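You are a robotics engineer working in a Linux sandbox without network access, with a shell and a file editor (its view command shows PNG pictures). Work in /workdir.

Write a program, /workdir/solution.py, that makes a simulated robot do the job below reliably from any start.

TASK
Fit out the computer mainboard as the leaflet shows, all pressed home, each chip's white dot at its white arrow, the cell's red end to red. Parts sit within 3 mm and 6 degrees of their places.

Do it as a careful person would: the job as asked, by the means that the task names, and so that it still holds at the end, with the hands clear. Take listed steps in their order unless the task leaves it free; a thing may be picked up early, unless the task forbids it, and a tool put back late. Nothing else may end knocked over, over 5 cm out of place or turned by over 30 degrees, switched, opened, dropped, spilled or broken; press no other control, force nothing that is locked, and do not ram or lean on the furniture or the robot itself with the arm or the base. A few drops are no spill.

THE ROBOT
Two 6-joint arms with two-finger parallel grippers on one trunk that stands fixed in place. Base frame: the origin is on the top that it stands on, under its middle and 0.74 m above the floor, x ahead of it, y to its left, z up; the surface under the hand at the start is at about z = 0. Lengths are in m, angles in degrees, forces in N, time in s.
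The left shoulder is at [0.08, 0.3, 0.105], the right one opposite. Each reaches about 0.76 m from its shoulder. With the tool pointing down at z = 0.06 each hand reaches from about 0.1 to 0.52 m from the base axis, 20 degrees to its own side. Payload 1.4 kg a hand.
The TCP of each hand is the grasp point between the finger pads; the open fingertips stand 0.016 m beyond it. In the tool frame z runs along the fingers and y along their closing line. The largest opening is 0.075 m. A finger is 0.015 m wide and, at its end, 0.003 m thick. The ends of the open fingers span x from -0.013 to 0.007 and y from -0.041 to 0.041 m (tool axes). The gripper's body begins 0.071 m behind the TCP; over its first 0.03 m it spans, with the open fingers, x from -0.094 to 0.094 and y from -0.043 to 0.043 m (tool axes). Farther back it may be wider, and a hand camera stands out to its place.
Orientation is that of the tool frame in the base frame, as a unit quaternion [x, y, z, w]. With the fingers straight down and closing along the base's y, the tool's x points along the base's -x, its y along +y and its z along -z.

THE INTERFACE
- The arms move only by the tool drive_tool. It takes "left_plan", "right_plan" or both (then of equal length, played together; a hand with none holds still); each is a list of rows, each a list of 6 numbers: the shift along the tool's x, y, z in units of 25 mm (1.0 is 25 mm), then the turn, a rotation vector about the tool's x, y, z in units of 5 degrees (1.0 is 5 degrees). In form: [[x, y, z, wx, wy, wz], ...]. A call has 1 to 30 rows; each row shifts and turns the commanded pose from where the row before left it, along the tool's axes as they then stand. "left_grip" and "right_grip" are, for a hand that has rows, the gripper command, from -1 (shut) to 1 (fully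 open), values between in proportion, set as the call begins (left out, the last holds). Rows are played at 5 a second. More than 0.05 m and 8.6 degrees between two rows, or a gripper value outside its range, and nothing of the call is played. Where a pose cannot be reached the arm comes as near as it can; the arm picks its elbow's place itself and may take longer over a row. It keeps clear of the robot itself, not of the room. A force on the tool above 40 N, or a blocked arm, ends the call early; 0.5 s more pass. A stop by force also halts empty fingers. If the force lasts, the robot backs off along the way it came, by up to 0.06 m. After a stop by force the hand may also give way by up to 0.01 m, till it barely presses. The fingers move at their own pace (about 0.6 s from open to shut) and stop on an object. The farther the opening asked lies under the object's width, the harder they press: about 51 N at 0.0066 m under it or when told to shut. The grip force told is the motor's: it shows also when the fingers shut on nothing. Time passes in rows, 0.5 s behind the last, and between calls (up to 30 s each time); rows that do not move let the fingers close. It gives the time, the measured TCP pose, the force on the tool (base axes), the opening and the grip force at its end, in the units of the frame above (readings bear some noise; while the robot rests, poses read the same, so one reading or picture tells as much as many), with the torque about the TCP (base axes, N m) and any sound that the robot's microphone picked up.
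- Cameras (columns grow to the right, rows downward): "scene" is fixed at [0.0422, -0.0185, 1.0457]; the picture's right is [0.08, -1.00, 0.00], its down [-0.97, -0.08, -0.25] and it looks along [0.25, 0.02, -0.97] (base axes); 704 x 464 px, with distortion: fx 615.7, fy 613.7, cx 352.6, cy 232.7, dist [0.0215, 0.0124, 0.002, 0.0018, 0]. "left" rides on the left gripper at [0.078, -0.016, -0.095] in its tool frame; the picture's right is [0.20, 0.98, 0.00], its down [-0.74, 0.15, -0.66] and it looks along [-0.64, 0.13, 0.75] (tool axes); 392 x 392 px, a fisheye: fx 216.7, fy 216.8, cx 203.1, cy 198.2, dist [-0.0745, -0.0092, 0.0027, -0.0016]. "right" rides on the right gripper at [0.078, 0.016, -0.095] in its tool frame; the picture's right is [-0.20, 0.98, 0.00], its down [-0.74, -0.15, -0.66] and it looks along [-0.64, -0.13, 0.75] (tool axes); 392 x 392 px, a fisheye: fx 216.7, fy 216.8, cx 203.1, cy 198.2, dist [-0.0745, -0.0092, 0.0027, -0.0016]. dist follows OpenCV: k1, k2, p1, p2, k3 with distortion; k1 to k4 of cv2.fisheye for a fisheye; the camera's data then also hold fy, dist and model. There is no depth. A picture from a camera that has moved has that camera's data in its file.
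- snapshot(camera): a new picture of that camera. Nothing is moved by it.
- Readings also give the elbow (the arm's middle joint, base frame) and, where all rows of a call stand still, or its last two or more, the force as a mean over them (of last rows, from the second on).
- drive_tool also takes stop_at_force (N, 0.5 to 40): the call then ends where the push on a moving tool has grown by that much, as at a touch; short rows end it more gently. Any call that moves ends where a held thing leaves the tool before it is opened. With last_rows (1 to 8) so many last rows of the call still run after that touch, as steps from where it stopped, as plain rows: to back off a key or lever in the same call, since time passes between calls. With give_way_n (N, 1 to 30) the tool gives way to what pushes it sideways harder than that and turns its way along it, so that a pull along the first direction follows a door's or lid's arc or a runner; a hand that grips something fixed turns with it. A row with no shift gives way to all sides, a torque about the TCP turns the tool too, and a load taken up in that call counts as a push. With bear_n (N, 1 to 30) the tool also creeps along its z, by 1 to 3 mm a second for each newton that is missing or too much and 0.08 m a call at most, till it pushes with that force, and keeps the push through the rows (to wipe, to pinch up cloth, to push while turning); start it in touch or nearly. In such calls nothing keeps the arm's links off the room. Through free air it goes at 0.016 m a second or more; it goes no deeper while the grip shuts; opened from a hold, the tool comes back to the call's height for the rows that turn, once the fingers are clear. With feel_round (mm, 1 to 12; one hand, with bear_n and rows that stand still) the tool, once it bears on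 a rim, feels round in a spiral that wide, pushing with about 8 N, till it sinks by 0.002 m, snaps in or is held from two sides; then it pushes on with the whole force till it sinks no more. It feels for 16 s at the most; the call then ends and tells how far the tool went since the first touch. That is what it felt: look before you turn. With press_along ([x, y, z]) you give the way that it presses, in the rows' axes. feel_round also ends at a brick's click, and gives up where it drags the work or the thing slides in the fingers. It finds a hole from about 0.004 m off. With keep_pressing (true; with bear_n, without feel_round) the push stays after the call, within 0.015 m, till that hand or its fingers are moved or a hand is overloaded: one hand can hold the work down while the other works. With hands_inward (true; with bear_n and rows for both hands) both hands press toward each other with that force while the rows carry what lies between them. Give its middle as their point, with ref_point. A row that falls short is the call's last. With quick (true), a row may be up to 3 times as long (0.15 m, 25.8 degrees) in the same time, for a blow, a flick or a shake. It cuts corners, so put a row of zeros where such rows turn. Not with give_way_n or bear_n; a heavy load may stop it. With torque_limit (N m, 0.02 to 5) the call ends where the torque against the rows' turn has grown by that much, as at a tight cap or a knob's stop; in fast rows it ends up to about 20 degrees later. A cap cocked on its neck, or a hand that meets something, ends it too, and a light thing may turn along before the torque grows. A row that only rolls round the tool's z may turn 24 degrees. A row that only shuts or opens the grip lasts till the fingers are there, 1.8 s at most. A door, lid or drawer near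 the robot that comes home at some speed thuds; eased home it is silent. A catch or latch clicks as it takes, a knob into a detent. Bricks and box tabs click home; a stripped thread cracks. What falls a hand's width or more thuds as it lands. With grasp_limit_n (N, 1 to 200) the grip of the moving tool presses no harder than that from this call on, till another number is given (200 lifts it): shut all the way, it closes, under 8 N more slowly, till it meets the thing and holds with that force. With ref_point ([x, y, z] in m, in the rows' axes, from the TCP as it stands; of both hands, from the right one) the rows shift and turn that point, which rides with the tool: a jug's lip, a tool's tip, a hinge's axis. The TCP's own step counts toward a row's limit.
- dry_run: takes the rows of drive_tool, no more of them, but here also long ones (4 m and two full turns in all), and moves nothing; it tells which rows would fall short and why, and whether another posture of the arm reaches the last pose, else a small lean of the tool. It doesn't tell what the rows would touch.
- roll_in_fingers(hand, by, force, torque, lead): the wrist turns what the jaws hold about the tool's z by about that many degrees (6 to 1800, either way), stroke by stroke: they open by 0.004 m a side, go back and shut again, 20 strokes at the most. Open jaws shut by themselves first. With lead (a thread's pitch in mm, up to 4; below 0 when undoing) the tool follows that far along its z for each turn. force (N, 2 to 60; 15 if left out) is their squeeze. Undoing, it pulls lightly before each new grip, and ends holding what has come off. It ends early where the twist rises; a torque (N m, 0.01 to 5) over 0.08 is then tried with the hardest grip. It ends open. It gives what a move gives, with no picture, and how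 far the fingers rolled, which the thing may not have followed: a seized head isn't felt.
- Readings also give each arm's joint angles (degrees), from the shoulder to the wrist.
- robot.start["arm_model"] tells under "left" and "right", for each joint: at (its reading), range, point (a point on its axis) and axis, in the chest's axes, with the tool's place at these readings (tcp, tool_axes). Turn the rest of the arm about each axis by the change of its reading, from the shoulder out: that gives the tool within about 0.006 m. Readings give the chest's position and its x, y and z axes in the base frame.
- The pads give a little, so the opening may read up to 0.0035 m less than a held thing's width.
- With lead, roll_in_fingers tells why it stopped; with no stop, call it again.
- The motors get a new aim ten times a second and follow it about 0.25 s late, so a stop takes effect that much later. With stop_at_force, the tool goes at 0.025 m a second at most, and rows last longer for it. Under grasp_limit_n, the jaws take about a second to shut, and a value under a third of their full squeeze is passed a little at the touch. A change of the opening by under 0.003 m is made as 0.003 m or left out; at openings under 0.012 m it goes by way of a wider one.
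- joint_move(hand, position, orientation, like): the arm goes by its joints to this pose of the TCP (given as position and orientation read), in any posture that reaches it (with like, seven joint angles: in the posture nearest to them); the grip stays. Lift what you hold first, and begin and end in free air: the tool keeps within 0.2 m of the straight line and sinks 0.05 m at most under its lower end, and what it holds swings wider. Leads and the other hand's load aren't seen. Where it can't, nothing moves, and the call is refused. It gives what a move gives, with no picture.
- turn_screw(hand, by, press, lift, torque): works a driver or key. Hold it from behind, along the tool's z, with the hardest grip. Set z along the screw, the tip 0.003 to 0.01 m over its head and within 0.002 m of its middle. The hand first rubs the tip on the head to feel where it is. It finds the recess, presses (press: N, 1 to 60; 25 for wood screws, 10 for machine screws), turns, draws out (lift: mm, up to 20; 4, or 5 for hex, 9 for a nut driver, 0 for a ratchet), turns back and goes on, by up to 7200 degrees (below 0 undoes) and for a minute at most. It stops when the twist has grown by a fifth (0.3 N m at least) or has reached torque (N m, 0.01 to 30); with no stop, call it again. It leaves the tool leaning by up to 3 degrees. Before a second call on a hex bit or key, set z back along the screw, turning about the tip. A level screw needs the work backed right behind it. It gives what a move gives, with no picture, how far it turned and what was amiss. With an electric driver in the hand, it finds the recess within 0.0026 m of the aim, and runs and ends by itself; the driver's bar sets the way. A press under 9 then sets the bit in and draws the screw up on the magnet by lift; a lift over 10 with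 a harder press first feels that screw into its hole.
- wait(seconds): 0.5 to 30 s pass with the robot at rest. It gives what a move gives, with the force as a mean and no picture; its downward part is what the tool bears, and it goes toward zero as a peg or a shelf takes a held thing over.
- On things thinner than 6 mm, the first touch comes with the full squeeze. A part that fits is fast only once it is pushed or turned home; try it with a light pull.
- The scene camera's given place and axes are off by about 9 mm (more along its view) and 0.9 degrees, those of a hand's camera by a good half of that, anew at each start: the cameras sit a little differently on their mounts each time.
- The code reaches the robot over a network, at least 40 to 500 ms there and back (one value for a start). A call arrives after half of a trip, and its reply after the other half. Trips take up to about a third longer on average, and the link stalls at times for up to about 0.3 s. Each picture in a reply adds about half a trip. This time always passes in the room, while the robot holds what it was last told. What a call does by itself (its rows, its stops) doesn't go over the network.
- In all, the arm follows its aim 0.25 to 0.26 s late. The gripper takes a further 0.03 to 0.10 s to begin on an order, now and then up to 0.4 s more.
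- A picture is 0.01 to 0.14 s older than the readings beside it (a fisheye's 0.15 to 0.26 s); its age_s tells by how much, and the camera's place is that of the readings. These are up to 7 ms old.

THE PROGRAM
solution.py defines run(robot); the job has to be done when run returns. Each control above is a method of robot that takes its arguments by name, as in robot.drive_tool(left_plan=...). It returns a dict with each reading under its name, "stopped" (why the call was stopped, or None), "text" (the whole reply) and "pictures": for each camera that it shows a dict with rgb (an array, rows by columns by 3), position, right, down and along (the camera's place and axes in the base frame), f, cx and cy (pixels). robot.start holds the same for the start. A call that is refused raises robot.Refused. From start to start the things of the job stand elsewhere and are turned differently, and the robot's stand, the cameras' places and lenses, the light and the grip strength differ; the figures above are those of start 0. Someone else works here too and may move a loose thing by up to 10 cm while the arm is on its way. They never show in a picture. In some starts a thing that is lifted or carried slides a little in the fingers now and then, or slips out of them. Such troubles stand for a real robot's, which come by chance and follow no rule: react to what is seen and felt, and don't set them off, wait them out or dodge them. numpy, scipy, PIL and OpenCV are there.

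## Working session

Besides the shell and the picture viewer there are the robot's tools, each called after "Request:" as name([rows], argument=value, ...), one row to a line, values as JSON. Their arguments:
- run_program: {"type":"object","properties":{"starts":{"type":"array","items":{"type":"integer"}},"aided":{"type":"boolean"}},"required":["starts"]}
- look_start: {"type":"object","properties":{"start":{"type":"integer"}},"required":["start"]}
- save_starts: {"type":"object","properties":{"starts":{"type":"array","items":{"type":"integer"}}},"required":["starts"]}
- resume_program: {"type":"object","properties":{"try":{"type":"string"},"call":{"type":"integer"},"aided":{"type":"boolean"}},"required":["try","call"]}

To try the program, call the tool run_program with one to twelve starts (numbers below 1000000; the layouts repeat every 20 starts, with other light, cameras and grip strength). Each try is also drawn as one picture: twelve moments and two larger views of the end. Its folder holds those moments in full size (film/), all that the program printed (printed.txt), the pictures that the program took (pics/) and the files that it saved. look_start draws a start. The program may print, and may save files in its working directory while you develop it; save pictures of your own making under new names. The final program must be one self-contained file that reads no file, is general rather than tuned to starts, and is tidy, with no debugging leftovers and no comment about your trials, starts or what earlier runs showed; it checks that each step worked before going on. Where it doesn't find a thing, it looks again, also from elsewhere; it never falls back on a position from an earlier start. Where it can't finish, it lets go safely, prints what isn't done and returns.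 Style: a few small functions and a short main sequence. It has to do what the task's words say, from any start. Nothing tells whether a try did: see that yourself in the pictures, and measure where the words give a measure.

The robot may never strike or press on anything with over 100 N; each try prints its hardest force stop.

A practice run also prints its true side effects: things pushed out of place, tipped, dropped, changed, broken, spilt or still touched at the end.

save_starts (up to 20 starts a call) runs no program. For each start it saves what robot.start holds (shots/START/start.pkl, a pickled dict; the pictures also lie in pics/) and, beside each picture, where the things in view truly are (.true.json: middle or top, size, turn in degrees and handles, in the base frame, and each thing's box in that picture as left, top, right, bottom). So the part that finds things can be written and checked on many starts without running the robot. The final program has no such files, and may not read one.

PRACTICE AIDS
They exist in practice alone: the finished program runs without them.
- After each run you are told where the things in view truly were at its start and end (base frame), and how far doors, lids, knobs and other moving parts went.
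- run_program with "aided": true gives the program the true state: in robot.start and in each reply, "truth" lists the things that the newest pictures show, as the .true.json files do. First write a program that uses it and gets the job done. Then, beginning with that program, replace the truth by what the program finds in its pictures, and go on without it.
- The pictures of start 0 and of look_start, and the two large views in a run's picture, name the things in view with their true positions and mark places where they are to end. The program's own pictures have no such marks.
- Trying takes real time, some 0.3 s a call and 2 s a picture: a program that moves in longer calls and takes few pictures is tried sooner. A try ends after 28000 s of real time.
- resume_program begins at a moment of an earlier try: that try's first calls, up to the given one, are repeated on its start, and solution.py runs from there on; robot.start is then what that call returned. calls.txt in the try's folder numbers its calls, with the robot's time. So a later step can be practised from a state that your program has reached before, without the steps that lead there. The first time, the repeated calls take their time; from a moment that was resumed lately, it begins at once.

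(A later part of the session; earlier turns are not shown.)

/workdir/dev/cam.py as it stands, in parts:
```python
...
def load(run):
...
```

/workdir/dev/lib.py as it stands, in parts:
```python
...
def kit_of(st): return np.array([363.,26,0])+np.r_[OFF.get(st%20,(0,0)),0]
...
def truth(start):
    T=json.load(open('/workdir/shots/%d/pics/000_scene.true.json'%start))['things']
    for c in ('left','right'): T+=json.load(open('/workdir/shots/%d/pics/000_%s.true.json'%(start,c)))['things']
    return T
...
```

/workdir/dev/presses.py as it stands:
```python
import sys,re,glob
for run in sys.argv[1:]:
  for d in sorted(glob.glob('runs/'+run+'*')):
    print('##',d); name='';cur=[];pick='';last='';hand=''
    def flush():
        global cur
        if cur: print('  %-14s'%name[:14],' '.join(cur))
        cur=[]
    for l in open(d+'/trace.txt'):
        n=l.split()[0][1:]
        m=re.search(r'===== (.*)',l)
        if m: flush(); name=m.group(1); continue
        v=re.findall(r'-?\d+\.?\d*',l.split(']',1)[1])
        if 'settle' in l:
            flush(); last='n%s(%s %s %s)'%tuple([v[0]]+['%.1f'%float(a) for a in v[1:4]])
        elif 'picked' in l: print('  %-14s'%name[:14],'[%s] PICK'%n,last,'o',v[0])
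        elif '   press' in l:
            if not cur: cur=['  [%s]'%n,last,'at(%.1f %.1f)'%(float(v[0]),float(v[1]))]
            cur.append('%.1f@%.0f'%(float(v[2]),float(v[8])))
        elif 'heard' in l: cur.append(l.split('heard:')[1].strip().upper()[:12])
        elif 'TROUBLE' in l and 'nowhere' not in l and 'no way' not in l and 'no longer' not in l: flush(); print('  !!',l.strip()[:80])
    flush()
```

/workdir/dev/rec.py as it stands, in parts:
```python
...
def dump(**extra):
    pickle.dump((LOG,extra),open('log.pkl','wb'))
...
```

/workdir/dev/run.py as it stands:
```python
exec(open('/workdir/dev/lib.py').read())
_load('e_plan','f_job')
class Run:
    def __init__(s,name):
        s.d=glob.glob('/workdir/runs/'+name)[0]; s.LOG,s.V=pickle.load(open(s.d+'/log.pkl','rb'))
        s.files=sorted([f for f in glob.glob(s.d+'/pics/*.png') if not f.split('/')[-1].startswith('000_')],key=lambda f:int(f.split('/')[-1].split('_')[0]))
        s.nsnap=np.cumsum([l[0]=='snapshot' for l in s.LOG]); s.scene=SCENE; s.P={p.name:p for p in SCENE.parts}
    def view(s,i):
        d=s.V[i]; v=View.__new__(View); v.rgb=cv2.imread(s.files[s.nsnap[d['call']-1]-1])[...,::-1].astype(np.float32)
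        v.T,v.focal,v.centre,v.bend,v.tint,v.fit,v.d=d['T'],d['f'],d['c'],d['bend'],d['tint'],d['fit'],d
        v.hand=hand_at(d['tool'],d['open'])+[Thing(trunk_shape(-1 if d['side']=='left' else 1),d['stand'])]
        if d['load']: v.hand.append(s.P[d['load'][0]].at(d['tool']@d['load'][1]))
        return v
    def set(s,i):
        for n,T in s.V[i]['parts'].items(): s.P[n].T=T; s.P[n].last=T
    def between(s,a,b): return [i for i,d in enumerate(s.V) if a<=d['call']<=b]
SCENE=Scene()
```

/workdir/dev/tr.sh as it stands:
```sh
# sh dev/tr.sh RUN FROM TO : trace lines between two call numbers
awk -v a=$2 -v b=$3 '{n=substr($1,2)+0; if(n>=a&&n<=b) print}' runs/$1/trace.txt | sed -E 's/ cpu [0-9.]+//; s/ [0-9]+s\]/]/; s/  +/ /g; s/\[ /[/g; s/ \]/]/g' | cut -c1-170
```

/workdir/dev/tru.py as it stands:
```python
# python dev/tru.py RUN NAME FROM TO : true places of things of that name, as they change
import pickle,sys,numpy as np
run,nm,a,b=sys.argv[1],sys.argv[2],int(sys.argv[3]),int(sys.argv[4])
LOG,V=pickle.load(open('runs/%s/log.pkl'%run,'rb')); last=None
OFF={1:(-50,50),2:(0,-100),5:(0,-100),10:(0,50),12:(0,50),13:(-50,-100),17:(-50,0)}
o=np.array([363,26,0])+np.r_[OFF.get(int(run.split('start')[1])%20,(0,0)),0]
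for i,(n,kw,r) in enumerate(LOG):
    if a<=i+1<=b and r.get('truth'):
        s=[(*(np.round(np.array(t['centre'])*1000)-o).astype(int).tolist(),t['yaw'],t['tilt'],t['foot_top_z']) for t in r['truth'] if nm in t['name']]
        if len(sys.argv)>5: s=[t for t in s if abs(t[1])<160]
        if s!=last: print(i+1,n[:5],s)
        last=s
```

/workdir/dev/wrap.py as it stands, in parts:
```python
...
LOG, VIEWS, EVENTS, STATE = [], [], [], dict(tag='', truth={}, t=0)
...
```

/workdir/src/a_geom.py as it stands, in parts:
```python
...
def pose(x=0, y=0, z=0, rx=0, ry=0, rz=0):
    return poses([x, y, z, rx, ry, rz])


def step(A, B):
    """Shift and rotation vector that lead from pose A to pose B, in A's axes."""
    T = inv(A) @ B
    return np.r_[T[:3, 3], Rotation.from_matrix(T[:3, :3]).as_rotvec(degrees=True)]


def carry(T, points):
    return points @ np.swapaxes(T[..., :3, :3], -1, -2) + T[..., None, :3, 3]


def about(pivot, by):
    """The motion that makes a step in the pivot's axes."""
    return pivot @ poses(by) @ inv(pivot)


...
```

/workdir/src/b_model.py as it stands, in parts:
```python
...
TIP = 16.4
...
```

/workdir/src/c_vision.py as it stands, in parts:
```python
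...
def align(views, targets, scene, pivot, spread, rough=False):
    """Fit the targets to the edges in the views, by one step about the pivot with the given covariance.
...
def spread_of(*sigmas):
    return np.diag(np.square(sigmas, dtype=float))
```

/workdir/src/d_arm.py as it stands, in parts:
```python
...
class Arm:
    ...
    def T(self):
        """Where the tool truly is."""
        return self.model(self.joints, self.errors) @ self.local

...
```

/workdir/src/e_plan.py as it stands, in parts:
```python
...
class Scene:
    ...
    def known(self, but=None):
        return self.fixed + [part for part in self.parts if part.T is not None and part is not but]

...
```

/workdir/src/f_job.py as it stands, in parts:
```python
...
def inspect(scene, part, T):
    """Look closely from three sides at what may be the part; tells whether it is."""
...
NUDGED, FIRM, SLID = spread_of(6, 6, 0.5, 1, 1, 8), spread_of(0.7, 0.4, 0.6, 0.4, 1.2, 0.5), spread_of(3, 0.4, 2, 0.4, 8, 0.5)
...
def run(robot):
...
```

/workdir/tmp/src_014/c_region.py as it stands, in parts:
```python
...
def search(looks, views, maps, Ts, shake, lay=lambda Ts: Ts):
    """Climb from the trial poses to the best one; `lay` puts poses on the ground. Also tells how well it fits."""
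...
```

View /workdir/tmp/a.png

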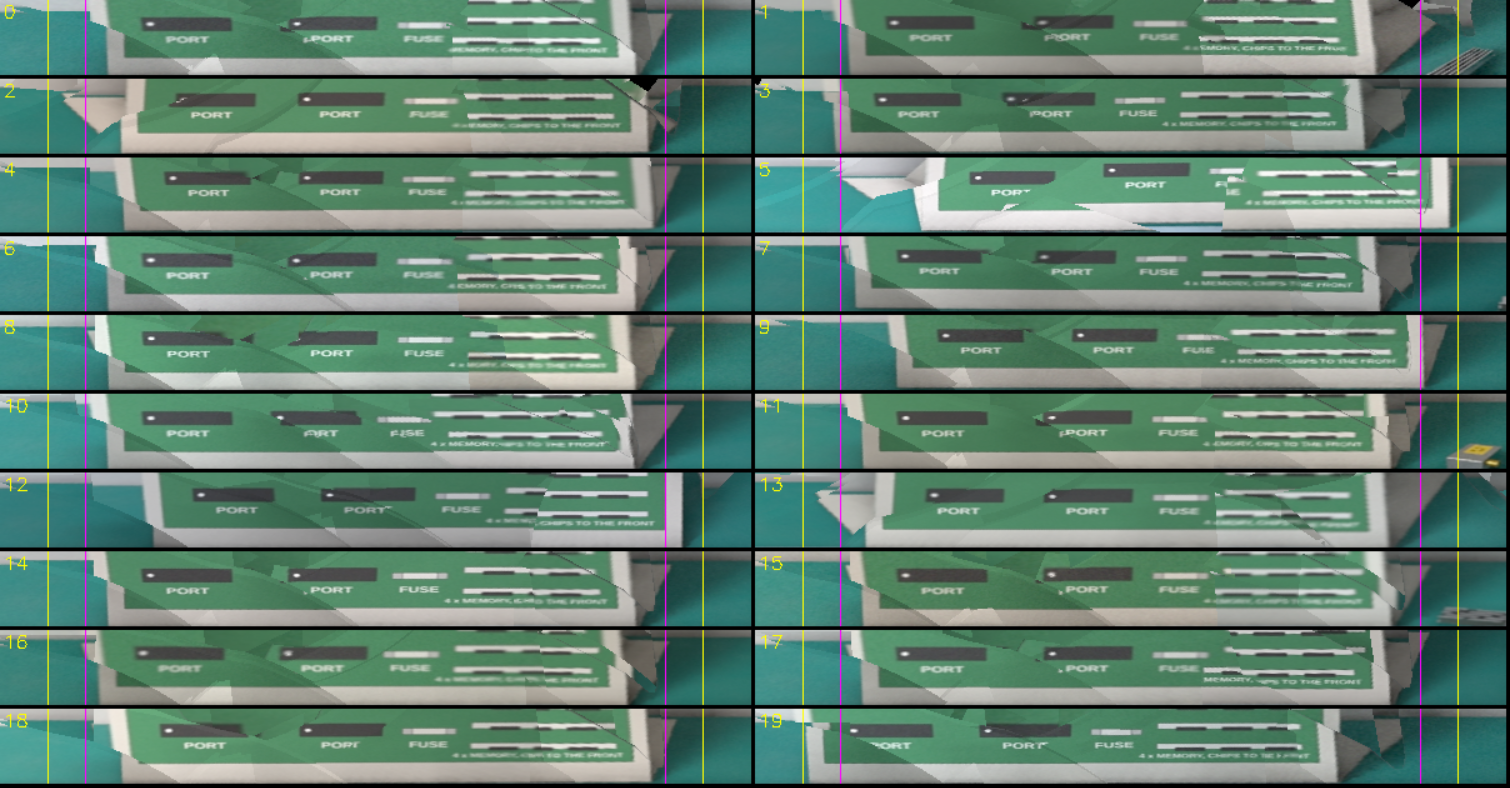

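```bash
cd /workdir && cat > tmp/t31.py <<'E'
exec(open('dev/lib.py').read())
for st in range(20):
    k=kit_of(st); s={}
    for t in truth(st):
        if t['name'] in('heat sink','modulator can'): s[t['name'][0]]=((np.array(t['centre'])*1000-k).round().astype(int).tolist(),t['yaw'],t['tilt'])
    print(st,s)
E
python tmp/t31.py | cut -c1-200; python dev/presses.py 015_start42 | tail -5 | cut -c1-400; python dev/tru.py 015_start42 "heat sink" 560 900 | cut -c1-100 | head -60
```

```text
0 {'m': ([31, -371, 21], -175.0, 21), 'h': ([-168, -257, 16], -139.0, 15)}
1 {'m': ([30, -341, 27], -15.0, 6), 'h': ([166, -267, 16], 160.0, 15)}
2 {'m': ([-72, -362, 23], -39.0, 13), 'h': ([32, -383, 16], -93.0, 15)}
3 {'m': ([88, -427, 12], -131.0, 180), 'h': ([-100, -351, 21], -105.0, 4)}
4 {'m': ([-51, -352, 23], 144.0, 13), 'h': ([31, -278, 23], 86.0, 0)}
5 {'m': ([-5, -364, 23], 118.0, 13), 'h': ([-176, -335, 10], -74.0, 90)}
6 {'m': ([140, -382, 13], 5.0, 6), 'h': ([-75, -366, 20], 153.0, 15)}
7 {'m': ([-100, -347, 23], 101.0, 13), 'h': ([162, -322, 10], 84.0, 90)}
8 {'m': ([41, -301, 27], -81.0, 6), 'h': ([-81, -386, 10], 10.0, 90)}
9 {'m': ([39, -280, 23], -6.0, 13), 'h': ([-144, -86, 20], 24.0, 7)}
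10 {'m': ([30, -348, 24], 90.0, 17), 'h': ([-169, -224, 9], 99.0, 0)}
11 {'m': ([165, -279, 17], 157.0, 17), 'h': ([-33, -344, 23], 46.0, 0)}
12 {'m': ([-175, -129, 9], -166.0, 13), 'h': ([-5, -379, 17], 47.0, 20)}
13 {'m': ([-14, -381, 17], -51.0, 22), 'h': ([42, -282, 23], 151.0, 0)}
14 {'m': ([-18, -375, 19], 39.0, 26), 'h': ([-107, -333, 23], -21.0, 0)}
15 {'m': ([-26, -399, 9], 116.0, 13), 'h': ([169, -274, 9], -102.0, 0)}
16 {'m': ([-84, -349, 23], 123.0, 13), 'h': ([138, -379, 17], 61.0, 18)}
17 {'m': ([39, -389, 18], 2.0, 90), 'h': ([55, -235, 23], -90.0, 0)}
18 {'m': ([-58, -343, 23], 87.0, 13), 'h': ([154, -380, 9], 45.0, 0)}
19 {'m': ([1, -373, 21], -129.0, 41), 'h': ([95, -390, 16], 57.0, 15)}
  !! [742 1108s] TROUBLE top press
  heat sink        [758] n12(0.2 0.5 0.6) at(-0.4 1.3) 0.8@9 -0.8@18 -2.9@24 -6.6@30 2.1@3
  !! [764 1142s] TROUBLE it does not snap in
  heat sink      [785] PICK n8(0.1 -0.3 -0.1) o 18.0
  heat sink        [793] n1(0.4 0.1 0.8) at(-1.4 -0.5) -0.2@7 -1.5@17 SNAP -4.0@22 0.0@2
560 drive [(32, -385, 16, -92.0, 15, [0.0, 0.031])]
592 drive [(32, -385, 16, -92.0, 15, [0.0, 0.032])]
593 drive [(32, -385, 48, -92.0, 15, [0.032, 0.064])]
594 drive [(47, 34, 64, -89.0, 1, [0.054, 0.073])]
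595 drive [(46, 33, 56, -89.0, 1, [0.047, 0.065])]
597 drive [(48, 33, 50, -90.0, 1, [0.041, 0.059])]
599 drive [(48, 33, 47, -90.0, 1, [0.039, 0.056])]
600 drive [(48, 33, 46, -90.0, 1, [0.037, 0.055])]
602 drive [(48, 33, 45, -90.0, 1, [0.036, 0.054])]
603 drive [(48, 34, 44, -90.0, 4, [0.033, 0.054])]
605 drive [(48, 34, 44, -89.0, 4, [0.033, 0.055])]
607 drive [(45, 35, 53, -90.0, 3, [0.043, 0.063])]
609 drive [(48, 34, 55, -90.0, 2, [0.045, 0.065])]
610 drive [(48, 34, 52, -90.0, 3, [0.042, 0.062])]
612 drive [(47, 35, 47, -90.0, 2, [0.037, 0.056])]
614 drive [(48, 36, 48, -90.0, 2, [0.038, 0.057])]
615 drive [(49, 35, 47, -90.0, 2, [0.037, 0.057])]
616 drive [(48, 34, 47, -91.0, 2, [0.037, 0.057])]
617 drive [(48, 34, 47, -91.0, 2, [0.037, 0.056])]
618 drive [(47, 34, 45, -91.0, 2, [0.035, 0.054])]
619 drive [(47, 34, 44, -90.0, 3, [0.034, 0.054])]
620 drive [(47, 34, 44, -90.0, 4, [0.033, 0.054])]
623 drive [(47, 34, 44, -90.0, 4, [0.033, 0.055])]
625 drive [(46, 35, 57, -90.0, 3, [0.046, 0.067])]
627 drive [(46, 34, 50, -90.0, 3, [0.04, 0.061])]
628 drive [(48, 36, 52, -90.0, 3, [0.042, 0.062])]
631 drive [(47, 36, 47, -90.0, 3, [0.037, 0.057])]
632 drive [(47, 35, 44, -90.0, 3, [0.034, 0.054])]
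634 drive [(47, 35, 44, -90.0, 3, [0.033, 0.054])]
635 drive [(47, 35, 44, -90.0, 4, [0.033, 0.054])]
639 drive [(45, 36, 56, -90.0, 3, [0.046, 0.067])]
641 drive [(46, 35, 52, -90.0, 3, [0.042, 0.063])]
643 drive [(47, 35, 47, -91.0, 3, [0.037, 0.057])]
644 drive [(48, 35, 47, -91.0, 3, [0.036, 0.057])]
645 drive [(48, 34, 46, -90.0, 3, [0.036, 0.056])]
646 drive [(48, 34, 44, -90.0, 3, [0.034, 0.054])]
649 drive [(48, 34, 44, -90.0, 4, [0.033, 0.054])]
651 drive [(48, 34, 44, -90.0, 4, [0.033, 0.055])]
653 drive [(48, 35, 60, -90.0, 4, [0.049, 0.07])]
655 drive [(46, 34, 51, -91.0, 4, [0.04, 0.062])]
656 drive [(46, 36, 48, -91.0, 4, [0.038, 0.059])]
657 drive [(46, 36, 49, -90.0, 4, [0.038, 0.059])]
659 drive [(45, 35, 47, -90.0, 4, [0.036, 0.057])]
661 drive [(46, 36, 48, -90.0, 3, [0.038, 0.058])]
663 drive [(48, 36, 49, -90.0, 3, [0.039, 0.06])]
664 drive [(47, 35, 47, -90.0, 4, [0.036, 0.058])]
665 drive [(47, 35, 45, -90.0, 4, [0.034, 0.055])]
666 drive [(47, 35, 44, -91.0, 3, [0.033, 0.054])]
667 drive [(47, 35, 44, -91.0, 4, [0.033, 0.054])]
668 drive [(47, 36, 44, -91.0, 4, [0.033, 0.054])]
670 drive [(47, 36, 44, -90.0, 4, [0.033, 0.055])]
672 drive [(46, 36, 59, -90.0, 4, [0.048, 0.069])]
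674 drive [(45, 35, 51, -90.0, 4, [0.04, 0.062])]
675 drive [(46, 35, 51, -90.0, 4, [0.04, 0.062])]
676 drive [(46, 35, 48, -91.0, 4, [0.037, 0.059])]
678 drive [(49, 36, 50, -91.0, 3, [0.039, 0.061])]
679 drive [(48, 34, 46, -91.0, 4, [0.035, 0.056])]
680 drive [(50, 35, 48, -90.0, 3, [0.037, 0.058])]
681 drive [(49, 34, 47, -90.0, 4, [0.036, 0.057])]
682 drive [(50, 35, 49, -91.0, 3, [0.039, 0.06])]
```

```bash
cd /workdir && sh dev/tr.sh 015_start42 570 612 | cut -c1-200 | head -40; python - <<'E'
exec(open('dev/run.py').read())
R=Run('015_start42'); print([(i,R.V[i]['call']) for i in R.between(575,800)])
E
cat src/c_vision.py | sed -n '60,175p'
```

```text
[570] TEXT heard: snap
[570] press [1.26 -0.75 -2.16 -0.38 -0.37 -0.12] F [2.1 0.4 18.1] o 42.8
[571] press [0.7 -0.34 -0.08 -0.15 -0.37 -0.09] F [-0.7 0.4 -1.2] o 42.8
[574] look 98 r [51. -119. 83.] corr [-0. 0.4 -0.3 0.1 0.1 0.2] fit 0.74 
[574] quality modulator [0.27]
[574] ===== heat sink
[576] look 99 r [31. -396. 86.] corr [-0.1 -0.2 0.5 0. -0.1 -0.1] fit 0.82 
[578] look 100 r [40. -390. 86.] corr [-0.3 0.5 -0.4 -0.1 0.1 0.] fit 0.80 
[580] kit (5.1 -10.8 0.0 yaw -1 tilt 0) 0.45
[580] look 101 r [39. -377. 85.] corr [0.1 0.5 0. -0. 0. -0.1] fit 0.41 
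[580] lying heat sink (33.3 -386.4 16.4 yaw -1 tilt 15) q 0.66
[580] measured q 0.52 0.92/1023 (31.0 -384.2 16.6 yaw -3 tilt 15)
[580] measured q 0.51 0.93/1157 (32.0 -384.3 16.6 yaw -3 tilt 14)
[580] measured q 0.33 0.73/130 (32.5 -384.7 17.2 yaw -2 tilt 86)
[580] measured q 0.15 0.61/132 (32.0 -384.9 20.7 yaw -2 tilt 165)
[580] measured q 0.28 0.64/132 (36.3 -384.8 17.6 yaw -2 tilt 95)
[580] measured q 0.51 0.93/1117 (31.8 -384.2 16.6 yaw -3 tilt 14)
[580] measured q 0.57 0.91/1052 (31.6 -388.4 15.5 yaw -3 tilt 14)
[580] measured q 0.43 0.88/1061 (31.9 -381.1 17.4 yaw -3 tilt 14)
[580] inspect True 0.88/1061 (31.6 -388.4 15.5 yaw -3 tilt 14)
[580] PLAN heat sink right from (31.6 -390.6 24.2 yaw -3 tilt 14) to (48.0 30.0 51.0 yaw -0 tilt 0) w 19 slant 10/4 yaw 90 tip -10.0
[582] look 102 r [34. -390. 69.] corr [0.2 -0.1 0.1 -0.1 -0.2 0.2] fit 0.60 
[582] recheck [0.04 0.28 -0. 0. 0. -0.13] ['0.89/364', '0.64/260'] q [0.36]
[584] look 103 r [33. -390. 49.] corr [0.3 -0. -0.3 0. -0.1 -0.1] fit 0.61 
[584] recheck [0. 0.14 -0. 0. 0. 0.15] ['0.87/355', '0.43/150'] q [0.13]
[585] settle n=1 [-0.28 0.17 1.44 0.16 -0.28 -0.22]
[591] settle n=6 [-0.16 -0.61 -0.23 -0.01 0.04 -0.14]
[593] picked o 18.0
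[596] look 104 r [46. 31. 72.] corr [-0.2 0.4 -0.4 0.1 0.4 -0.1] fit 0.72 
[596] in hand [0.86 -0.16 0.29 -0.01 -0.14 -0.03] ['0.61/203', '0.64/215'] o 18.0
[597] settle n=1 [0.3 -0.25 -0.18 0.13 0.26 -0.2]
[598] look 105 r [48. 31. 66.] corr [0.1 -0.1 0. 0. -0.1 0.2] fit 0.68 
[598] in hand [0.2 -0.01 0.1 0.02 0.03 -0.06] ['0.65/217', '0.64/213'] o 18.0
[599] settle n=1 [-0.27 0.05 0.53 -0.12 -0.07 0.19]
[600] set_on True n=2 [0.26 0.31 3.32 -0.12 -0.25 -0.12]
[601] press [-0.15 0.41 1.7 0.13 -0.33 -0.12] F [2.8 2.5 10.] o 18.0
[602] press [-0.62 0.56 -0.08 -0.12 -0.25 0.04] F [-2.1 -1.7 16.] o 18.0
[603] press [-0.61 1.42 -3.38 -0.2 -0.16 0.12] F [1.1 1.5 24.5] o 18.0
[604] press [-1.7 1.17 -5.44 -0.45 0.4 0.03] F [-1.3 -0.8 28.6] o 18.0
[605] press [0.01 0.56 1.04 -0.44 -0.57 0.22] F [2.9 2.9 3.4] o 18.0
[(99, 576), (100, 578), (101, 580), (102, 582), (103, 584), (104, 596), (105, 598), (106, 606), (107, 608), (108, 611), (109, 624), (110, 626), (111, 630), (112, 638), (113, 640), (114, 642), (115, 652), (116, 654), (117, 658), (118, 671), (119, 673), (120, 677), (121, 696), (122, 698), (123, 700), (124, 719), (125, 723), (126, 744), (127, 766), (128, 768), (129, 770), (130, 772), (131, 774), (132, 788), (133, 790), (134, 799)]
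    pixels = view.project(points)
    tangent = view.project(points + 0.1 * along) - pixels
    keep = view.shows(pixels) & (norm(tangent, axis=1) > 0.04)
    points, own, pixels, tangent = points[keep], own[keep], pixels[keep], tangent[keep]
    normal = tangent[:, ::-1] * [-1, 1] / norm(tangent, axis=1, keepdims=True)
    beside = pixels[:, None] + normal[:, None] * np.array([-1.6, -0.25, 0.25, 1.6])[:, None]
    depth, colour = cast(scene + view.hand, view.T[:3, 3], view.rays(beside).reshape(-1, 3))
    depth, colour = depth.reshape(-1, 4) - norm(points - view.T[:3, 3], axis=1)[:, None], colour.reshape(-1, 4, 3)
    change = colour[:, 2] - colour[:, 1]
    contrast = norm(change, axis=1)
    mine = ((colour[:, 1:3] == own[:, None]).all(2) & (abs(depth[:, 1:3]) < 3)).any(1) & (depth[:, 1:3].min(1) > -3)
    keep = mine & (contrast > 35) & (norm(colour[:, [0, 3]] - colour[:, [1, 2]], axis=2).max(1) < 0.3 * contrast)
    return points[keep], pixels[keep], normal[keep], change[keep]


def agreement(gradient, change, penalty):
    """How much of a colour gradient goes the way of the expected colour step."""
    along = (gradient * change).sum(-1) / norm(change, axis=-1)
    return along - penalty * np.sqrt(np.maximum((gradient ** 2).sum(-1) - along ** 2, 0))


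def measure(view, pixels, normal, change, reach):
    """How far along its normal each edge really lies, and how clearly it shows."""
    offsets = np.arange(-reach - 2.5, reach + 2.6, 0.5)
    line = pixels[:, None] + normal[:, None] * offsets[:, None]
    profile = np.mean([sample(view.rgb, line + k * normal[:, None, ::-1] * [1, -1], cv2.INTER_CUBIC) for k in (-1, 0, 1)], 0)
    taps = np.arange(-4, 5)[None] * 0.5
    kernel = taps * np.exp(-taps ** 2)
    kernel /= (kernel * taps).sum()
    offsets, change = offsets[4:-4], change[:, None]
    clear = agreement(cv2.filter2D(profile, -1, kernel)[:, 4:-4], change, 0.7)
    steep = agreement(cv2.filter2D(np.maximum(profile / 255, 0) ** 2.2, -1, kernel)[:, 4:-4], change, 0)
    peak = (steep[:, 1:-1] >= steep[:, :-2]) & (steep[:, 1:-1] > steep[:, 2:])
    worth = np.minimum(clear, 0.15 * norm(change, axis=2) + 0.2 * clear) * np.exp(-0.5 * (offsets / reach) ** 2)
    worth = np.where(peak, worth[:, 1:-1], -1)
    i, j = np.arange(len(worth)), worth.argmax(1) + 1
    a, b, c = steep[i, j - 1], steep[i, j], steep[i, j + 1]
    return offsets[j] + 0.25 * (a - c) / np.minimum(a - 2 * b + c, -1e-9), np.where(worth.max(1) > 0, clear[i, j], 0)


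def evolve(score, trials, spread, rounds):
    """The best of the trial steps after some rounds of crossing and shaking the best ones."""
    rng = np.random.default_rng(0)
    for k in range(rounds):
        best = trials[np.argsort(-score(trials, k))[:40]]
        a, b, c = (best[rng.integers(0, n, 700)] for n in (10, 40, 40))
        trials = np.vstack([best, a + 0.5 * (b - c) + rng.multivariate_normal(np.zeros(6), spread, 700) * 0.1 * 0.8 ** k])
    return best[0]


def rough_step(views, targets, scene, pivot, spread):
    """The step about the pivot, within the spread, that lays the targets' outline on the pictures' edges."""
    rng = np.random.default_rng(0)
    outlines = [outline(view, targets, scene) for view in views]
    blurs = (5, 4, 3, 2.5, 2, 1.5, 1.2)

    def score(trials, k):
        total = -0.02 * (trials @ inv(spread) * trials).sum(1)
        for view, (points, _, normal, change) in zip(views, outlines):
            i = rng.permutation(len(points))[:300]
            if len(i):
                pixels = view.pixels(carry(inv(view.T) @ pivot @ poses(trials) @ inv(pivot), points[i]))
                soft = cv2.GaussianBlur(view.rgb, (0, 0), blurs[k])
                gradient = (sample(soft, pixels + normal[i]) - sample(soft, pixels - normal[i])) * blurs[k] / 2
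                total += np.clip(agreement(gradient, change[i], 0.5), 0, 12).mean(1)
        return total

    return evolve(score, rng.multivariate_normal(np.zeros(6), spread, 3000), spread, len(blurs))


def align(views, targets, scene, pivot, spread, rough=False):
    """Fit the targets to the edges in the views, by one step about the pivot with the given covariance.

    Gives the step, its remaining covariance, and the share and number of the edge points that then fit.
    """
    before = [t.T for t in targets]
    total = rough_step(views, targets, scene, pivot, spread) if rough else np.zeros(6)
    left, fits = spread, np.zeros(0, bool)
    for reach in (4, 3, 2, 2):
        moved = pivot @ poses(total)
        for target, T in zip(targets, before):
            target.T = moved @ inv(pivot) @ T
        rows = []
        for view in views:
            points, pixels, normal, change = outline(view, targets, scene)
            if len(points):
                shifted = view.project(carry(pivot @ poses(total + 0.01 * np.eye(6)) @ inv(moved), points))
                rows.append(np.c_[((shifted - pixels) * normal).sum(2).T / 0.01,
                                  np.transpose(measure(view, pixels, normal, change, reach))])
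        if not rows:
            break
        slopes, off, clear = np.vstack(rows)[:, :6], *np.vstack(rows)[:, 6:].T
        more = np.zeros(6)
        for width in reach * np.array([1, 0.5, 0.3, 0.2]):
            weight = np.clip(clear / 12, 0, 1) ** 2 / (1 + ((off - slopes @ more) / width) ** 2) ** 2
            left = inv(slopes.T @ (slopes * weight[:, None]) + inv(spread))
            more = left @ (slopes.T @ (weight * off) - inv(spread) @ total)
        total, fits = total + more, (abs(off - slopes @ more) < 0.7) & (clear > 3)
    for target, T in zip(targets, before):
        target.T = T
    return total, left, fits.sum() / max(len(fits), 1), fits.sum()


def refit(view, thing, scene, pivot, usual, wide, sure):
    """A thing's pose in a view, within the usual spread unless one within the wide spread fits far better; and the fit."""
    near, far = (align([view], [thing], scene + [thing], pivot, spread, spread is wide) for spread in (usual, wide))
    off, _, fit, _ = far if far[3] > 1.25 * near[3] + 6 and far[2] > sure else near
    return about(pivot, off) @ thing.T, fit


def spread_of(*sigmas):
    return np.diag(np.square(sigmas, dtype=float))
```

```bash
cd /workdir && cat tmp/t22.py; cat dev/inhand.py; sed -n '1,59p' src/c_vision.py
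```

```text
# replay all inspections with the present code
exec(open('/workdir/dev/run.py').read())
import re
KEY={'chip':('chip','crystal'),'memory':('memory',),'fuse':('fuse',),'cell':('cell',),'can':('modulator',),'sink':('heat sink',)}
for d in sorted(sum([glob.glob('runs/'+a+'*') for a in sys.argv[1:]],[])):
    R=Run(d[5:]); name=''; o=kit_of(int(d.split('start')[1])); old=''
    for l in open(d+'/trace.txt'):
        m=re.search(r'===== (.*)',l)
        if m: name=m.group(1)
        if ' inspect ' in l:
            n=int(l.split()[0][1:]); ii=R.between(n-12,n)[-3:]; p=R.P[name]
            tr=[t for k in range(n-4,n+1) for t in R.LOG[k][2].get('truth') or [] if any(k in t['name'] for k in KEY[p.kind])]
            if not tr or not ii: continue
            R.set(ii[-1]); views=[R.view(i) for i in ii]; T=p.T
            if T is None: continue
            mid=carry(T,p.middle[None])[0]; t=min(tr,key=lambda t:norm(np.array(t['centre'])*1000-o-mid)); c=np.array(t['centre'])*1000-o
            if norm(mid-c)>40: continue
            views_of=lambda *a: views; SCENE.arms=[]; t0=time.process_time()
            ok=inspect(SCENE,p,T); X=p.T
            e=norm(carry(X,p.middle[None])[0]-c) if ok else 99; tl=np.degrees(np.arccos(X[2,2])) if ok else -1
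            if e>1.8 or (abs(tl-t['tilt'])>8 and p.kind not in('cell','fuse')) or 'False' in l:
                print(d[5:].ljust(11),n,name,'was',l.split()[3],'now',ok,'err %.1f tilt %.0f true %d cpu %.1f'%(e,tl,t['tilt'],time.process_time()-t0),flush=True)
# believed against true place of the load at the last look before each first press
exec(open('/workdir/dev/run.py').read())
import re
KEY={'chip':('chip','crystal'),'memory':('memory',),'fuse':('fuse',),'cell':('cell',),'can':('modulator',),'sink':('heat sink',)}
rows={}
for d in sorted(sum([glob.glob('runs/'+a+'*') for a in sys.argv[1:]],[])):
    R=Run(d[5:]); o=kit_of(int(d.split('start')[1])); seen=set()
    for i,v in enumerate(R.V[:-1]):
        w=R.V[i+1]
        if v['load'] and w['load'] and w['load'][0]==v['load'][0] and v['load'][0] not in seen:
            p=R.P[w['load'][0]]; T=w['tool']@w['load'][1]
            if min(norm(T[:3,3]-h[:3,3]) for h in p.homes)>20: continue
            c=carry(T,((p.corners.max(0)+p.corners.min(0))/2)[None])[0]
            tr=[t for t in R.LOG[w['call']-1][2].get('truth') or [] if any(k in t['name'] for k in KEY[p.kind])]
            tr=[t for t in tr if norm(np.array(t['centre'])*1000-o-c)<7]
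            if not tr: continue
            t=tr[0]; seen.add(p.name)
            rows.setdefault(p.kind,[]).append((d[5:],w['call'],p.name,c-(np.array(t['centre'])*1000-o),t['tilt'],np.degrees(np.arccos(T[2,2]))))
for k,r in rows.items():
    e=np.array([a[3] for a in r]); print(k,len(r),'mean',e.mean(0),'sd',e.std(0),'true tilt',np.percentile([a[4] for a in r],[50,90,100]))
    for a in r:
        if abs(a[3]-e.mean(0))[:2].max()>1.3 or abs(a[4]-a[5])>2.5: print('    ',a[0],a[1],a[2],a[3].round(1),'tilt',a[4],'believed %.1f'%a[5])
# ---------------------------------------------------------------- pictures

HUES = np.array([[0.333, 0.707, -0.408], [0.333, 0, 0.816], [0.333, -0.707, -0.408]])


class View:
    """A hand camera's picture, taken from the pose T past the hand's own parts."""

    def __init__(self, picture, T=None, hand=()):
        self.rgb, self.T, self.hand, self.fit = picture['rgb'].astype(np.float32), T, hand, 0
        self.focal, self.centre = np.array([picture['f'], picture['fy']]), np.array([picture['cx'], picture['cy']])
        self.bend, self.tint = np.r_[picture['dist'][3::-1], 1], np.zeros(3)

    def pixels(self, local):
        """Where points, given in the camera's axes, show in the picture."""
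        off_axis = np.hypot(local[..., 0], local[..., 1]) + 1e-9
        angle = np.minimum(np.arctan2(off_axis, local[..., 2]), 1.4)
        return local[..., :2] * (angle * np.polyval(self.bend, angle ** 2) / off_axis)[..., None] * self.focal + self.centre

    def project(self, points):
        return self.pixels(carry(inv(self.T), points))

    def rays(self, pixels):
        flat = (pixels - self.centre) / self.focal
        radius, angles = norm(flat, axis=-1, keepdims=True) + 1e-9, np.linspace(0, 1.4, 500)
        angle = np.interp(radius, angles * np.polyval(self.bend, angles ** 2), angles)
        return np.concatenate([flat * np.sin(angle) / radius, np.cos(angle)], -1) @ self.T[:3, :3].T

    def shows(self, pixels):
        return ((norm((pixels - self.centre) / self.focal, axis=-1) < 0.93)
                & (pixels > 6).all(-1) & (pixels < np.array(self.rgb.shape[1::-1]) - 7).all(-1))


def sample(image, pixels, how=cv2.INTER_LINEAR):
    return cv2.remap(image, pixels.astype(np.float32), None, how)


def repainted(part, view):
    """A shiny part with its bare metal in the colours that it mirrors in the view."""
    points, owners, solids = carry(part.T, part.looks.points), part.looks.owners, [copy(solid) for solid in part.solids]
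    rays = points - view.T[:3, 3]
    distances = norm(rays, axis=1)
    shown = cast([part] + view.hand, view.T[:3, 3], rays / distances[:, None])[0] > distances - 0.3
    seen = (sample(view.rgb, view.project(points)[None])[0] + 12) / np.exp(view.tint @ inv(HUES)) - 12
    up = part.looks.normals @ part.T[2, :3] > 0.6
    for k, solid in enumerate(solids):
        for name, on in ('colour', up), ('side_colour', ~up):
            if solid.mirror and np.sum(on & shown & (owners == k)) > 4:
                setattr(solid, name, tuple(np.median(seen[on & shown & (owners == k)], 0).tolist()))
    return Thing(solids, part.T)


def outline(view, targets, scene):
    """The targets' edge points that should show in the view: places, pixels, normals and colour steps."""
    as_seen = {target: repainted(target, view) for target in targets if target.shiny}
    targets, scene = ([as_seen.get(thing, thing) for thing in things] for things in (targets, scene))
    points = np.vstack([carry(t.T, t.samples[:, :3]) for t in targets])
    along = np.vstack([t.samples[:, 3:] @ t.T[:3, :3].T for t in targets])
    own = np.vstack([t.colours for t in targets])
```

```bash
cd /workdir && cat > tmp/t35.py <<'E'
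# candidates along the length in all logged inspections: which score tells the true one?
exec(open('/workdir/dev/run.py').read())
src=open('src/c_vision.py').read().replace("    return total, left, fits.sum() / max(len(fits), 1), fits.sum()","    global LAST; LAST=(slopes,fits,spread) if len(fits) else None\n    return total, left, fits.sum() / max(len(fits), 1), fits.sum()")
exec(src[src.index('def align'):src.index('def refit')])
import re
KEY={'can':('modulator',),'sink':('heat sink',)}
out=[]
for d in sorted(sum([glob.glob('runs/'+a+'*') for a in sys.argv[2:]],[])):
    R=Run(d[5:]); name=''; o=kit_of(int(d.split('start')[1]))
    for l in open(d+'/trace.txt'):
        m=re.search(r'===== (.*)',l)
        if m: name=m.group(1)
        if ' inspect ' in l and R.P[name].kind in KEY:
            n=int(l.split()[0][1:]); ii=R.between(n-12,n)[-3:]; p=R.P[name]
            tr=[t for k in range(n-4,n+1) for t in R.LOG[k][2].get('truth') or [] if any(k in t['name'] for k in KEY[p.kind])]
            if not tr or not ii: continue
            R.set(ii[-1]); views=[R.view(i) for i in ii]; T=p.T
            if T is None: continue
            mid=carry(T,p.middle[None])[0]; t=min(tr,key=lambda t:norm(np.array(t['centre'])*1000-o-mid)); c=np.array(t['centre'])*1000-o
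            if norm(mid-c)>40: continue
            views_of=lambda *a: views; SCENE.arms=[]
            rec=[]; m0=measured
            def measured(scene,part,T,views):
                r=m0(scene,part,T,views); b2=b6=0
                if LAST:
                    S,f,sp=LAST; h=(S[:,:2]@inv(S[:,:2].T@S[:,:2]+1e-6*np.eye(2))*S[:,:2]).sum(1); b2=h[f].sum()/h.sum()
                    h=(S@inv(S.T@S+inv(sp))*S).sum(1); b6=h[f].sum()/h.sum()
                    k=min(f.sum()/60,1); b2*=k; b6*=k
                e=carry(r[2],((p.corners.max(0)+p.corners.min(0))/2)[None])[0]-c
                rec.append((r[0],r[1],b2,b6,norm(e),abs(np.degrees(np.arccos(r[2][2,2]))-t['tilt']),r[2][2,2])); return r
            inspect(SCENE,p,T); measured=m0
            out.append((d[5:],n,name,np.array(rec)))
pickle.dump(out,open(sys.argv[1],'wb'))
E
(python tmp/t35.py tmp/i1.pkl 012 014 & python tmp/t35.py tmp/i2.pkl 013 015; wait) 2>&1 | tail; cat > tmp/t36.py <<'E'
import pickle,numpy as np
np.set_printoptions(precision=2,suppress=True,linewidth=180)
out=pickle.load(open('tmp/i1.pkl','rb'))+pickle.load(open('tmp/i2.pkl','rb')); print(len(out))
for nm,w in (('q+2fit',(1,2,0,0)),('q+2b2',(1,0,2,0)),('q+2b6',(1,0,0,2)),('q+4b2',(1,0,4,0)),('q+4b6',(1,0,0,4)),('b2',(0,0,1,0)),('b6',(0,0,0,1))):
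    bad=[];marg=[]
    for d,n,name,r in out:
        s=r[:,:4]@w/sum(w)*3+0.08*r[:,6]; good=(r[:,4]<2.0)&(r[:,5]<8); wrong=(r[:,4]>2.6)|(r[:,5]>15)
        if good.any() and wrong.any():
            m=s[good].max()-s[wrong].max(); marg.append(m)
            if m<0: bad.append((d[1:3]+'_'+d[9:],n,name[0],round(m,2)))
    print(nm,len(marg),np.percentile(marg,[5,10,25,50]),bad)
print([(d,n,name,r[:,4].min().round(1)) for d,n,name,r in out if not ((r[:,4]<2.0)&(r[:,5]<8)).any()])
E
python tmp/t36.py | cut -c1-900
```

```text
143
q+2fit 137 [0.05 0.11 0.2  0.6 ] [('13_19', 629, 'h', np.float64(-0.14)), ('15_42', 580, 'h', np.float64(-0.01))]
q+2b2 137 [0.13 0.19 0.42 0.74] [('12_12', 909, 'h', np.float64(-0.02))]
q+2b6 137 [0.11 0.18 0.31 0.67] []
q+4b2 137 [0.16 0.23 0.44 0.75] [('12_12', 909, 'h', np.float64(-0.09)), ('12_12', 930, 'h', np.float64(-0.0))]
q+4b6 137 [0.11 0.21 0.34 0.69] [('13_17', 608, 'm', np.float64(-0.06))]
b2 137 [0.09 0.19 0.4  0.78] [('12_12', 909, 'h', np.float64(-0.2)), ('12_12', 930, 'h', np.float64(-0.08)), ('13_17', 608, 'm', np.float64(-0.04))]
b6 137 [0.13 0.19 0.33 0.71] [('13_17', 608, 'm', np.float64(-0.16)), ('13_17', 624, 'm', np.float64(-0.12)), ('13_17', 925, 'm', np.float64(-0.2))]
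[('012_start1', 849, 'heat sink', np.float64(1.9)), ('014_start32', 653, 'heat sink', np.float64(1.4)), ('013_start15', 579, 'heat sink', np.float64(2.0)), ('013_start17', 780, 'modulator', np.float64(0.8)), ('015_start47', 543, 'heat sink', np.float64(2.6)), ('015_start48', 612, 'heat sink', np.float64(0.7))]
```

```bash
cd /workdir && cat > tmp/t37.py <<'E'
exec(open('/workdir/dev/run.py').read())
src=open('src/c_vision.py').read().replace("    return total, left, fits.sum() / max(len(fits), 1), fits.sum()","""    b=0
    if len(fits):
        h=(slopes@inv(slopes.T@slopes+inv(SLID))*slopes).sum(1); b=h[fits].sum()/h.sum()
    return total, left, fits.sum() / max(len(fits), 1), fits.sum(), b""")
exec(src[src.index('def align'):src.index('def refit')])
out=[]; rng=np.random.default_rng(int(sys.argv[1][-5]))
for d in sorted(sum([glob.glob('runs/'+a+'*') for a in sys.argv[2:]],[])):
    R=Run(d[5:])
    for i in range(1,len(R.V)-1):
        v,w,x=R.V[i-1:i+2]
        if not(v['load'] and w['load'] and not x['load'] and not R.V[i-2]['load']): continue   # exactly two looks: went in at once
        p=R.P[w['load'][0]]
        if p.kind in('chip','memory') and rng.random()>(0.13 if p.kind=='chip' else 0.25): continue
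        if p.kind in('cell','fuse','can') and rng.random()>0.5: continue
        R.set(i); view=R.view(i); *view.hand,load=view.hand; piv=w['tool']@pose(z=TIP-4); sc=SCENE.known(p); T0=load.T
        ref=about(piv,align([view],[load],sc+[load],piv,FIRM)[0])@T0
        for pert in ([0]*6,[rng.choice([-1,1])*rng.uniform(2,4.5),0,0,0,0,0],[rng.normal()*1.5,0,rng.uniform(0,2),0,rng.choice([-1,1])*rng.uniform(4,9),0]):
            load.T=about(piv,np.array(pert,float))@ref; res=[]
            for sp in (FIRM,SLID):
                r=align([view],[load],sc+[load],piv,sp,sp is SLID); T=about(piv,r[0])@load.T; e=step(inv(piv)@ref@inv(ref)@piv,inv(piv)@T@inv(ref)@piv)
                res.append((r[2],r[3],r[4],e[0],e[2],e[4]))
            out.append((d[5:],i,p.kind,pert,np.array(res)))
    pickle.dump(out,open(sys.argv[1],'wb'))
E
(OMP_NUM_THREADS=1 timeout 570 python tmp/t37.py tmp/h1.pkl 014 & OMP_NUM_THREADS=1 timeout 570 python tmp/t37.py tmp/h2.pkl 015 013; wait) 2>&1 | tail -5; python -c "
import pickle
print([len(pickle.load(open('/workdir/tmp/h%d.pkl'%i,'rb'))) for i in (1,2)])"
```

```text
[141, 237]
```

```bash
cd /workdir && cat > tmp/t38.py <<'E'
import pickle,numpy as np
np.set_printoptions(precision=2,suppress=True,linewidth=180)
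out=sum([pickle.load(open('tmp/h%d.pkl'%i,'rb')) for i in (1,2)],[])
def err(r): return max(abs(r[3])/1.0,abs(r[4])/1.2,abs(r[5])/3)
rules={'near':lambda n,f:False,'far':lambda n,f:True,'now':lambda n,f:f[1]>1.25*n[1]+6 and f[0]>0.72,'old':lambda n,f:f[1]>1.25*n[1]+6 and f[0]>0.55,
 'b+.1':lambda n,f:f[2]>n[2]+0.1,'b+.1,.55':lambda n,f:f[2]>max(n[2]+0.1,0.55),'b+.15,.5':lambda n,f:f[2]>max(n[2]+0.15,0.5),'b+.05,.5':lambda n,f:f[2]>max(n[2]+0.05,0.5),
 'b+.1,c':lambda n,f:f[2]>n[2]+0.1 and f[1]>n[1],'b*c':lambda n,f:f[2]*f[1]>1.25*n[2]*n[1]+4,'b*c,.5':lambda n,f:f[2]*f[1]>1.25*n[2]*n[1]+4 and f[2]>0.5,'b*c,.6':lambda n,f:f[2]*f[1]>1.25*n[2]*n[1]+4 and f[2]>0.6}
kinds=['chip','memory','fuse','cell','can','sink']
print(' '*10,[ (k,sum(o[2]==k for o in out)//3) for k in kinds])
for nm,rule in rules.items():
    s=''
    for k in kinds:
        rs=[o[4] for o in out if o[2]==k]
        bad=np.array([err(r[int(rule(*r))])>1 for r in rs]).reshape(-1,3).sum(0); s+='%-14s'%bad
    print('%-10s'%nm,s)
for k in kinds: print(k,'fit',np.percentile([o[4][0][0] for o in out[::3] if o[2]==k],[0,25,50]),'b',np.percentile([o[4][0][2] for o in out[::3] if o[2]==k],[0,25,50]))
E
python tmp/t38.py
```

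```text
           [('chip', 22), ('memory', 31), ('fuse', 16), ('cell', 16), ('can', 11), ('sink', 30)]
near       [ 0 13 22]    [ 0 31 31]    [ 0 16 16]    [ 0 13 16]    [0 7 9]       [ 0 30 29]    
far        [2 4 9]       [ 0  5 15]    [14 14 16]    [ 0  6 16]    [4 3 5]       [ 9 24 16]    
now        [ 0  7 20]    [ 0 26 30]    [ 0 16 16]    [ 0 13 16]    [0 7 6]       [ 0 30 29]    
old        [ 0  4 19]    [ 0 14 27]    [ 0 16 16]    [ 0 12 16]    [0 7 6]       [ 0 30 29]    
b+.1       [ 1  2 10]    [ 0  6 21]    [ 7 14 16]    [ 0  5 16]    [1 7 6]       [ 2 26 22]    
b+.1,.55   [ 1  3 11]    [ 0 11 23]    [ 5 16 16]    [ 0  7 16]    [1 7 6]       [ 2 26 22]    
b+.15,.5   [ 0  4 10]    [ 0  9 24]    [ 5 16 16]    [ 0  7 16]    [0 7 6]       [ 1 27 24]    
b+.05,.5   [ 1  4 10]    [ 0  8 21]    [ 7 15 16]    [ 0  6 16]    [1 7 6]       [ 2 25 17]    
b+.1,c     [ 1  2 10]    [ 0  6 21]    [ 7 14 16]    [ 0  5 16]    [1 7 6]       [ 1 27 23]    
b*c        [ 0  2 10]    [ 0  6 23]    [ 5 16 16]    [ 0  7 16]    [1 7 6]       [ 1 27 22]    
b*c,.5     [ 0  3 10]    [ 0  8 24]    [ 5 16 16]    [ 0  7 16]    [1 7 6]       [ 1 27 22]    
b*c,.6     [ 0  5 12]    [ 0 14 27]    [ 4 16 16]    [ 0  9 16]    [1 7 6]       [ 1 27 22]    
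chip fit [0.4  0.71 0.9 ] b [0.42 0.68 0.8 ]
memory fit [0.36 0.62 0.67] b [0.37 0.61 0.65]
fuse fit [0.2  0.31 0.35] b [0.2  0.32 0.38]
cell fit [0.48 0.57 0.64] b [0.46 0.57 0.63]
can fit [0.54 0.8  0.96] b [0.48 0.79 0.95]
sink fit [0.58 0.68 0.79] b [0.46 0.61 0.68]
```

```bash
cd /workdir && cat > tmp/t39.py <<'E'
exec(open('/workdir/dev/run.py').read())
src=open('src/c_vision.py').read().replace("    return total, left, fits.sum() / max(len(fits), 1), fits.sum()","""    b=0
    if len(fits):
        h=(slopes@inv(slopes.T@slopes+inv(spread))*slopes).sum(1); b=h[fits].sum()/h.sum()
    return total, left, fits.sum() / max(len(fits), 1), fits.sum(), b""")
exec(src[src.index('def align'):src.index('def refit')])
out=[]; rng=np.random.default_rng(0)
for d in sorted(glob.glob('runs/015*')):
    R=Run(d[5:]); fs=np.array([v['fit'] for v in R.V])
    for i in list(np.argsort(fs)[:5])+list(rng.choice(len(fs),8)):
        R.set(i); v=R.view(i); sp=spread_of(.7,.7,.7,.3,.3,.3)
        r=align([v],SCENE.fixed+[p for p in SCENE.known()[3:] if not p.shiny],SCENE.known(),v.d['tool'],sp)
        T=v.T; v.T=pose(*rng.normal(size=2)*8)@T
        w=align([v],SCENE.fixed+[p for p in SCENE.known()[3:] if not p.shiny],SCENE.known(),v.d['tool'],sp)
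        out.append((v.fit,r[2],r[4],w[2],w[4]))
out=np.array(out); print(np.percentile(out,[0,5,10,25,50,75,90,100],axis=0)); print(np.percentile(out[:,2]-out[:,1],[0,5,25,50,75,95,100]))
E
python tmp/t39.py
```

```text
[[0.31 0.28 0.23 0.   0.  ]
 [0.36 0.36 0.38 0.07 0.06]
 [0.4  0.39 0.41 0.09 0.08]
 [0.47 0.46 0.49 0.14 0.13]
 [0.66 0.65 0.65 0.25 0.26]
 [0.73 0.73 0.72 0.38 0.39]
 [0.78 0.78 0.77 0.58 0.59]
 [0.85 0.85 0.85 0.81 0.8 ]]
[-0.08 -0.05 -0.01  0.01  0.03  0.05  0.08]
```

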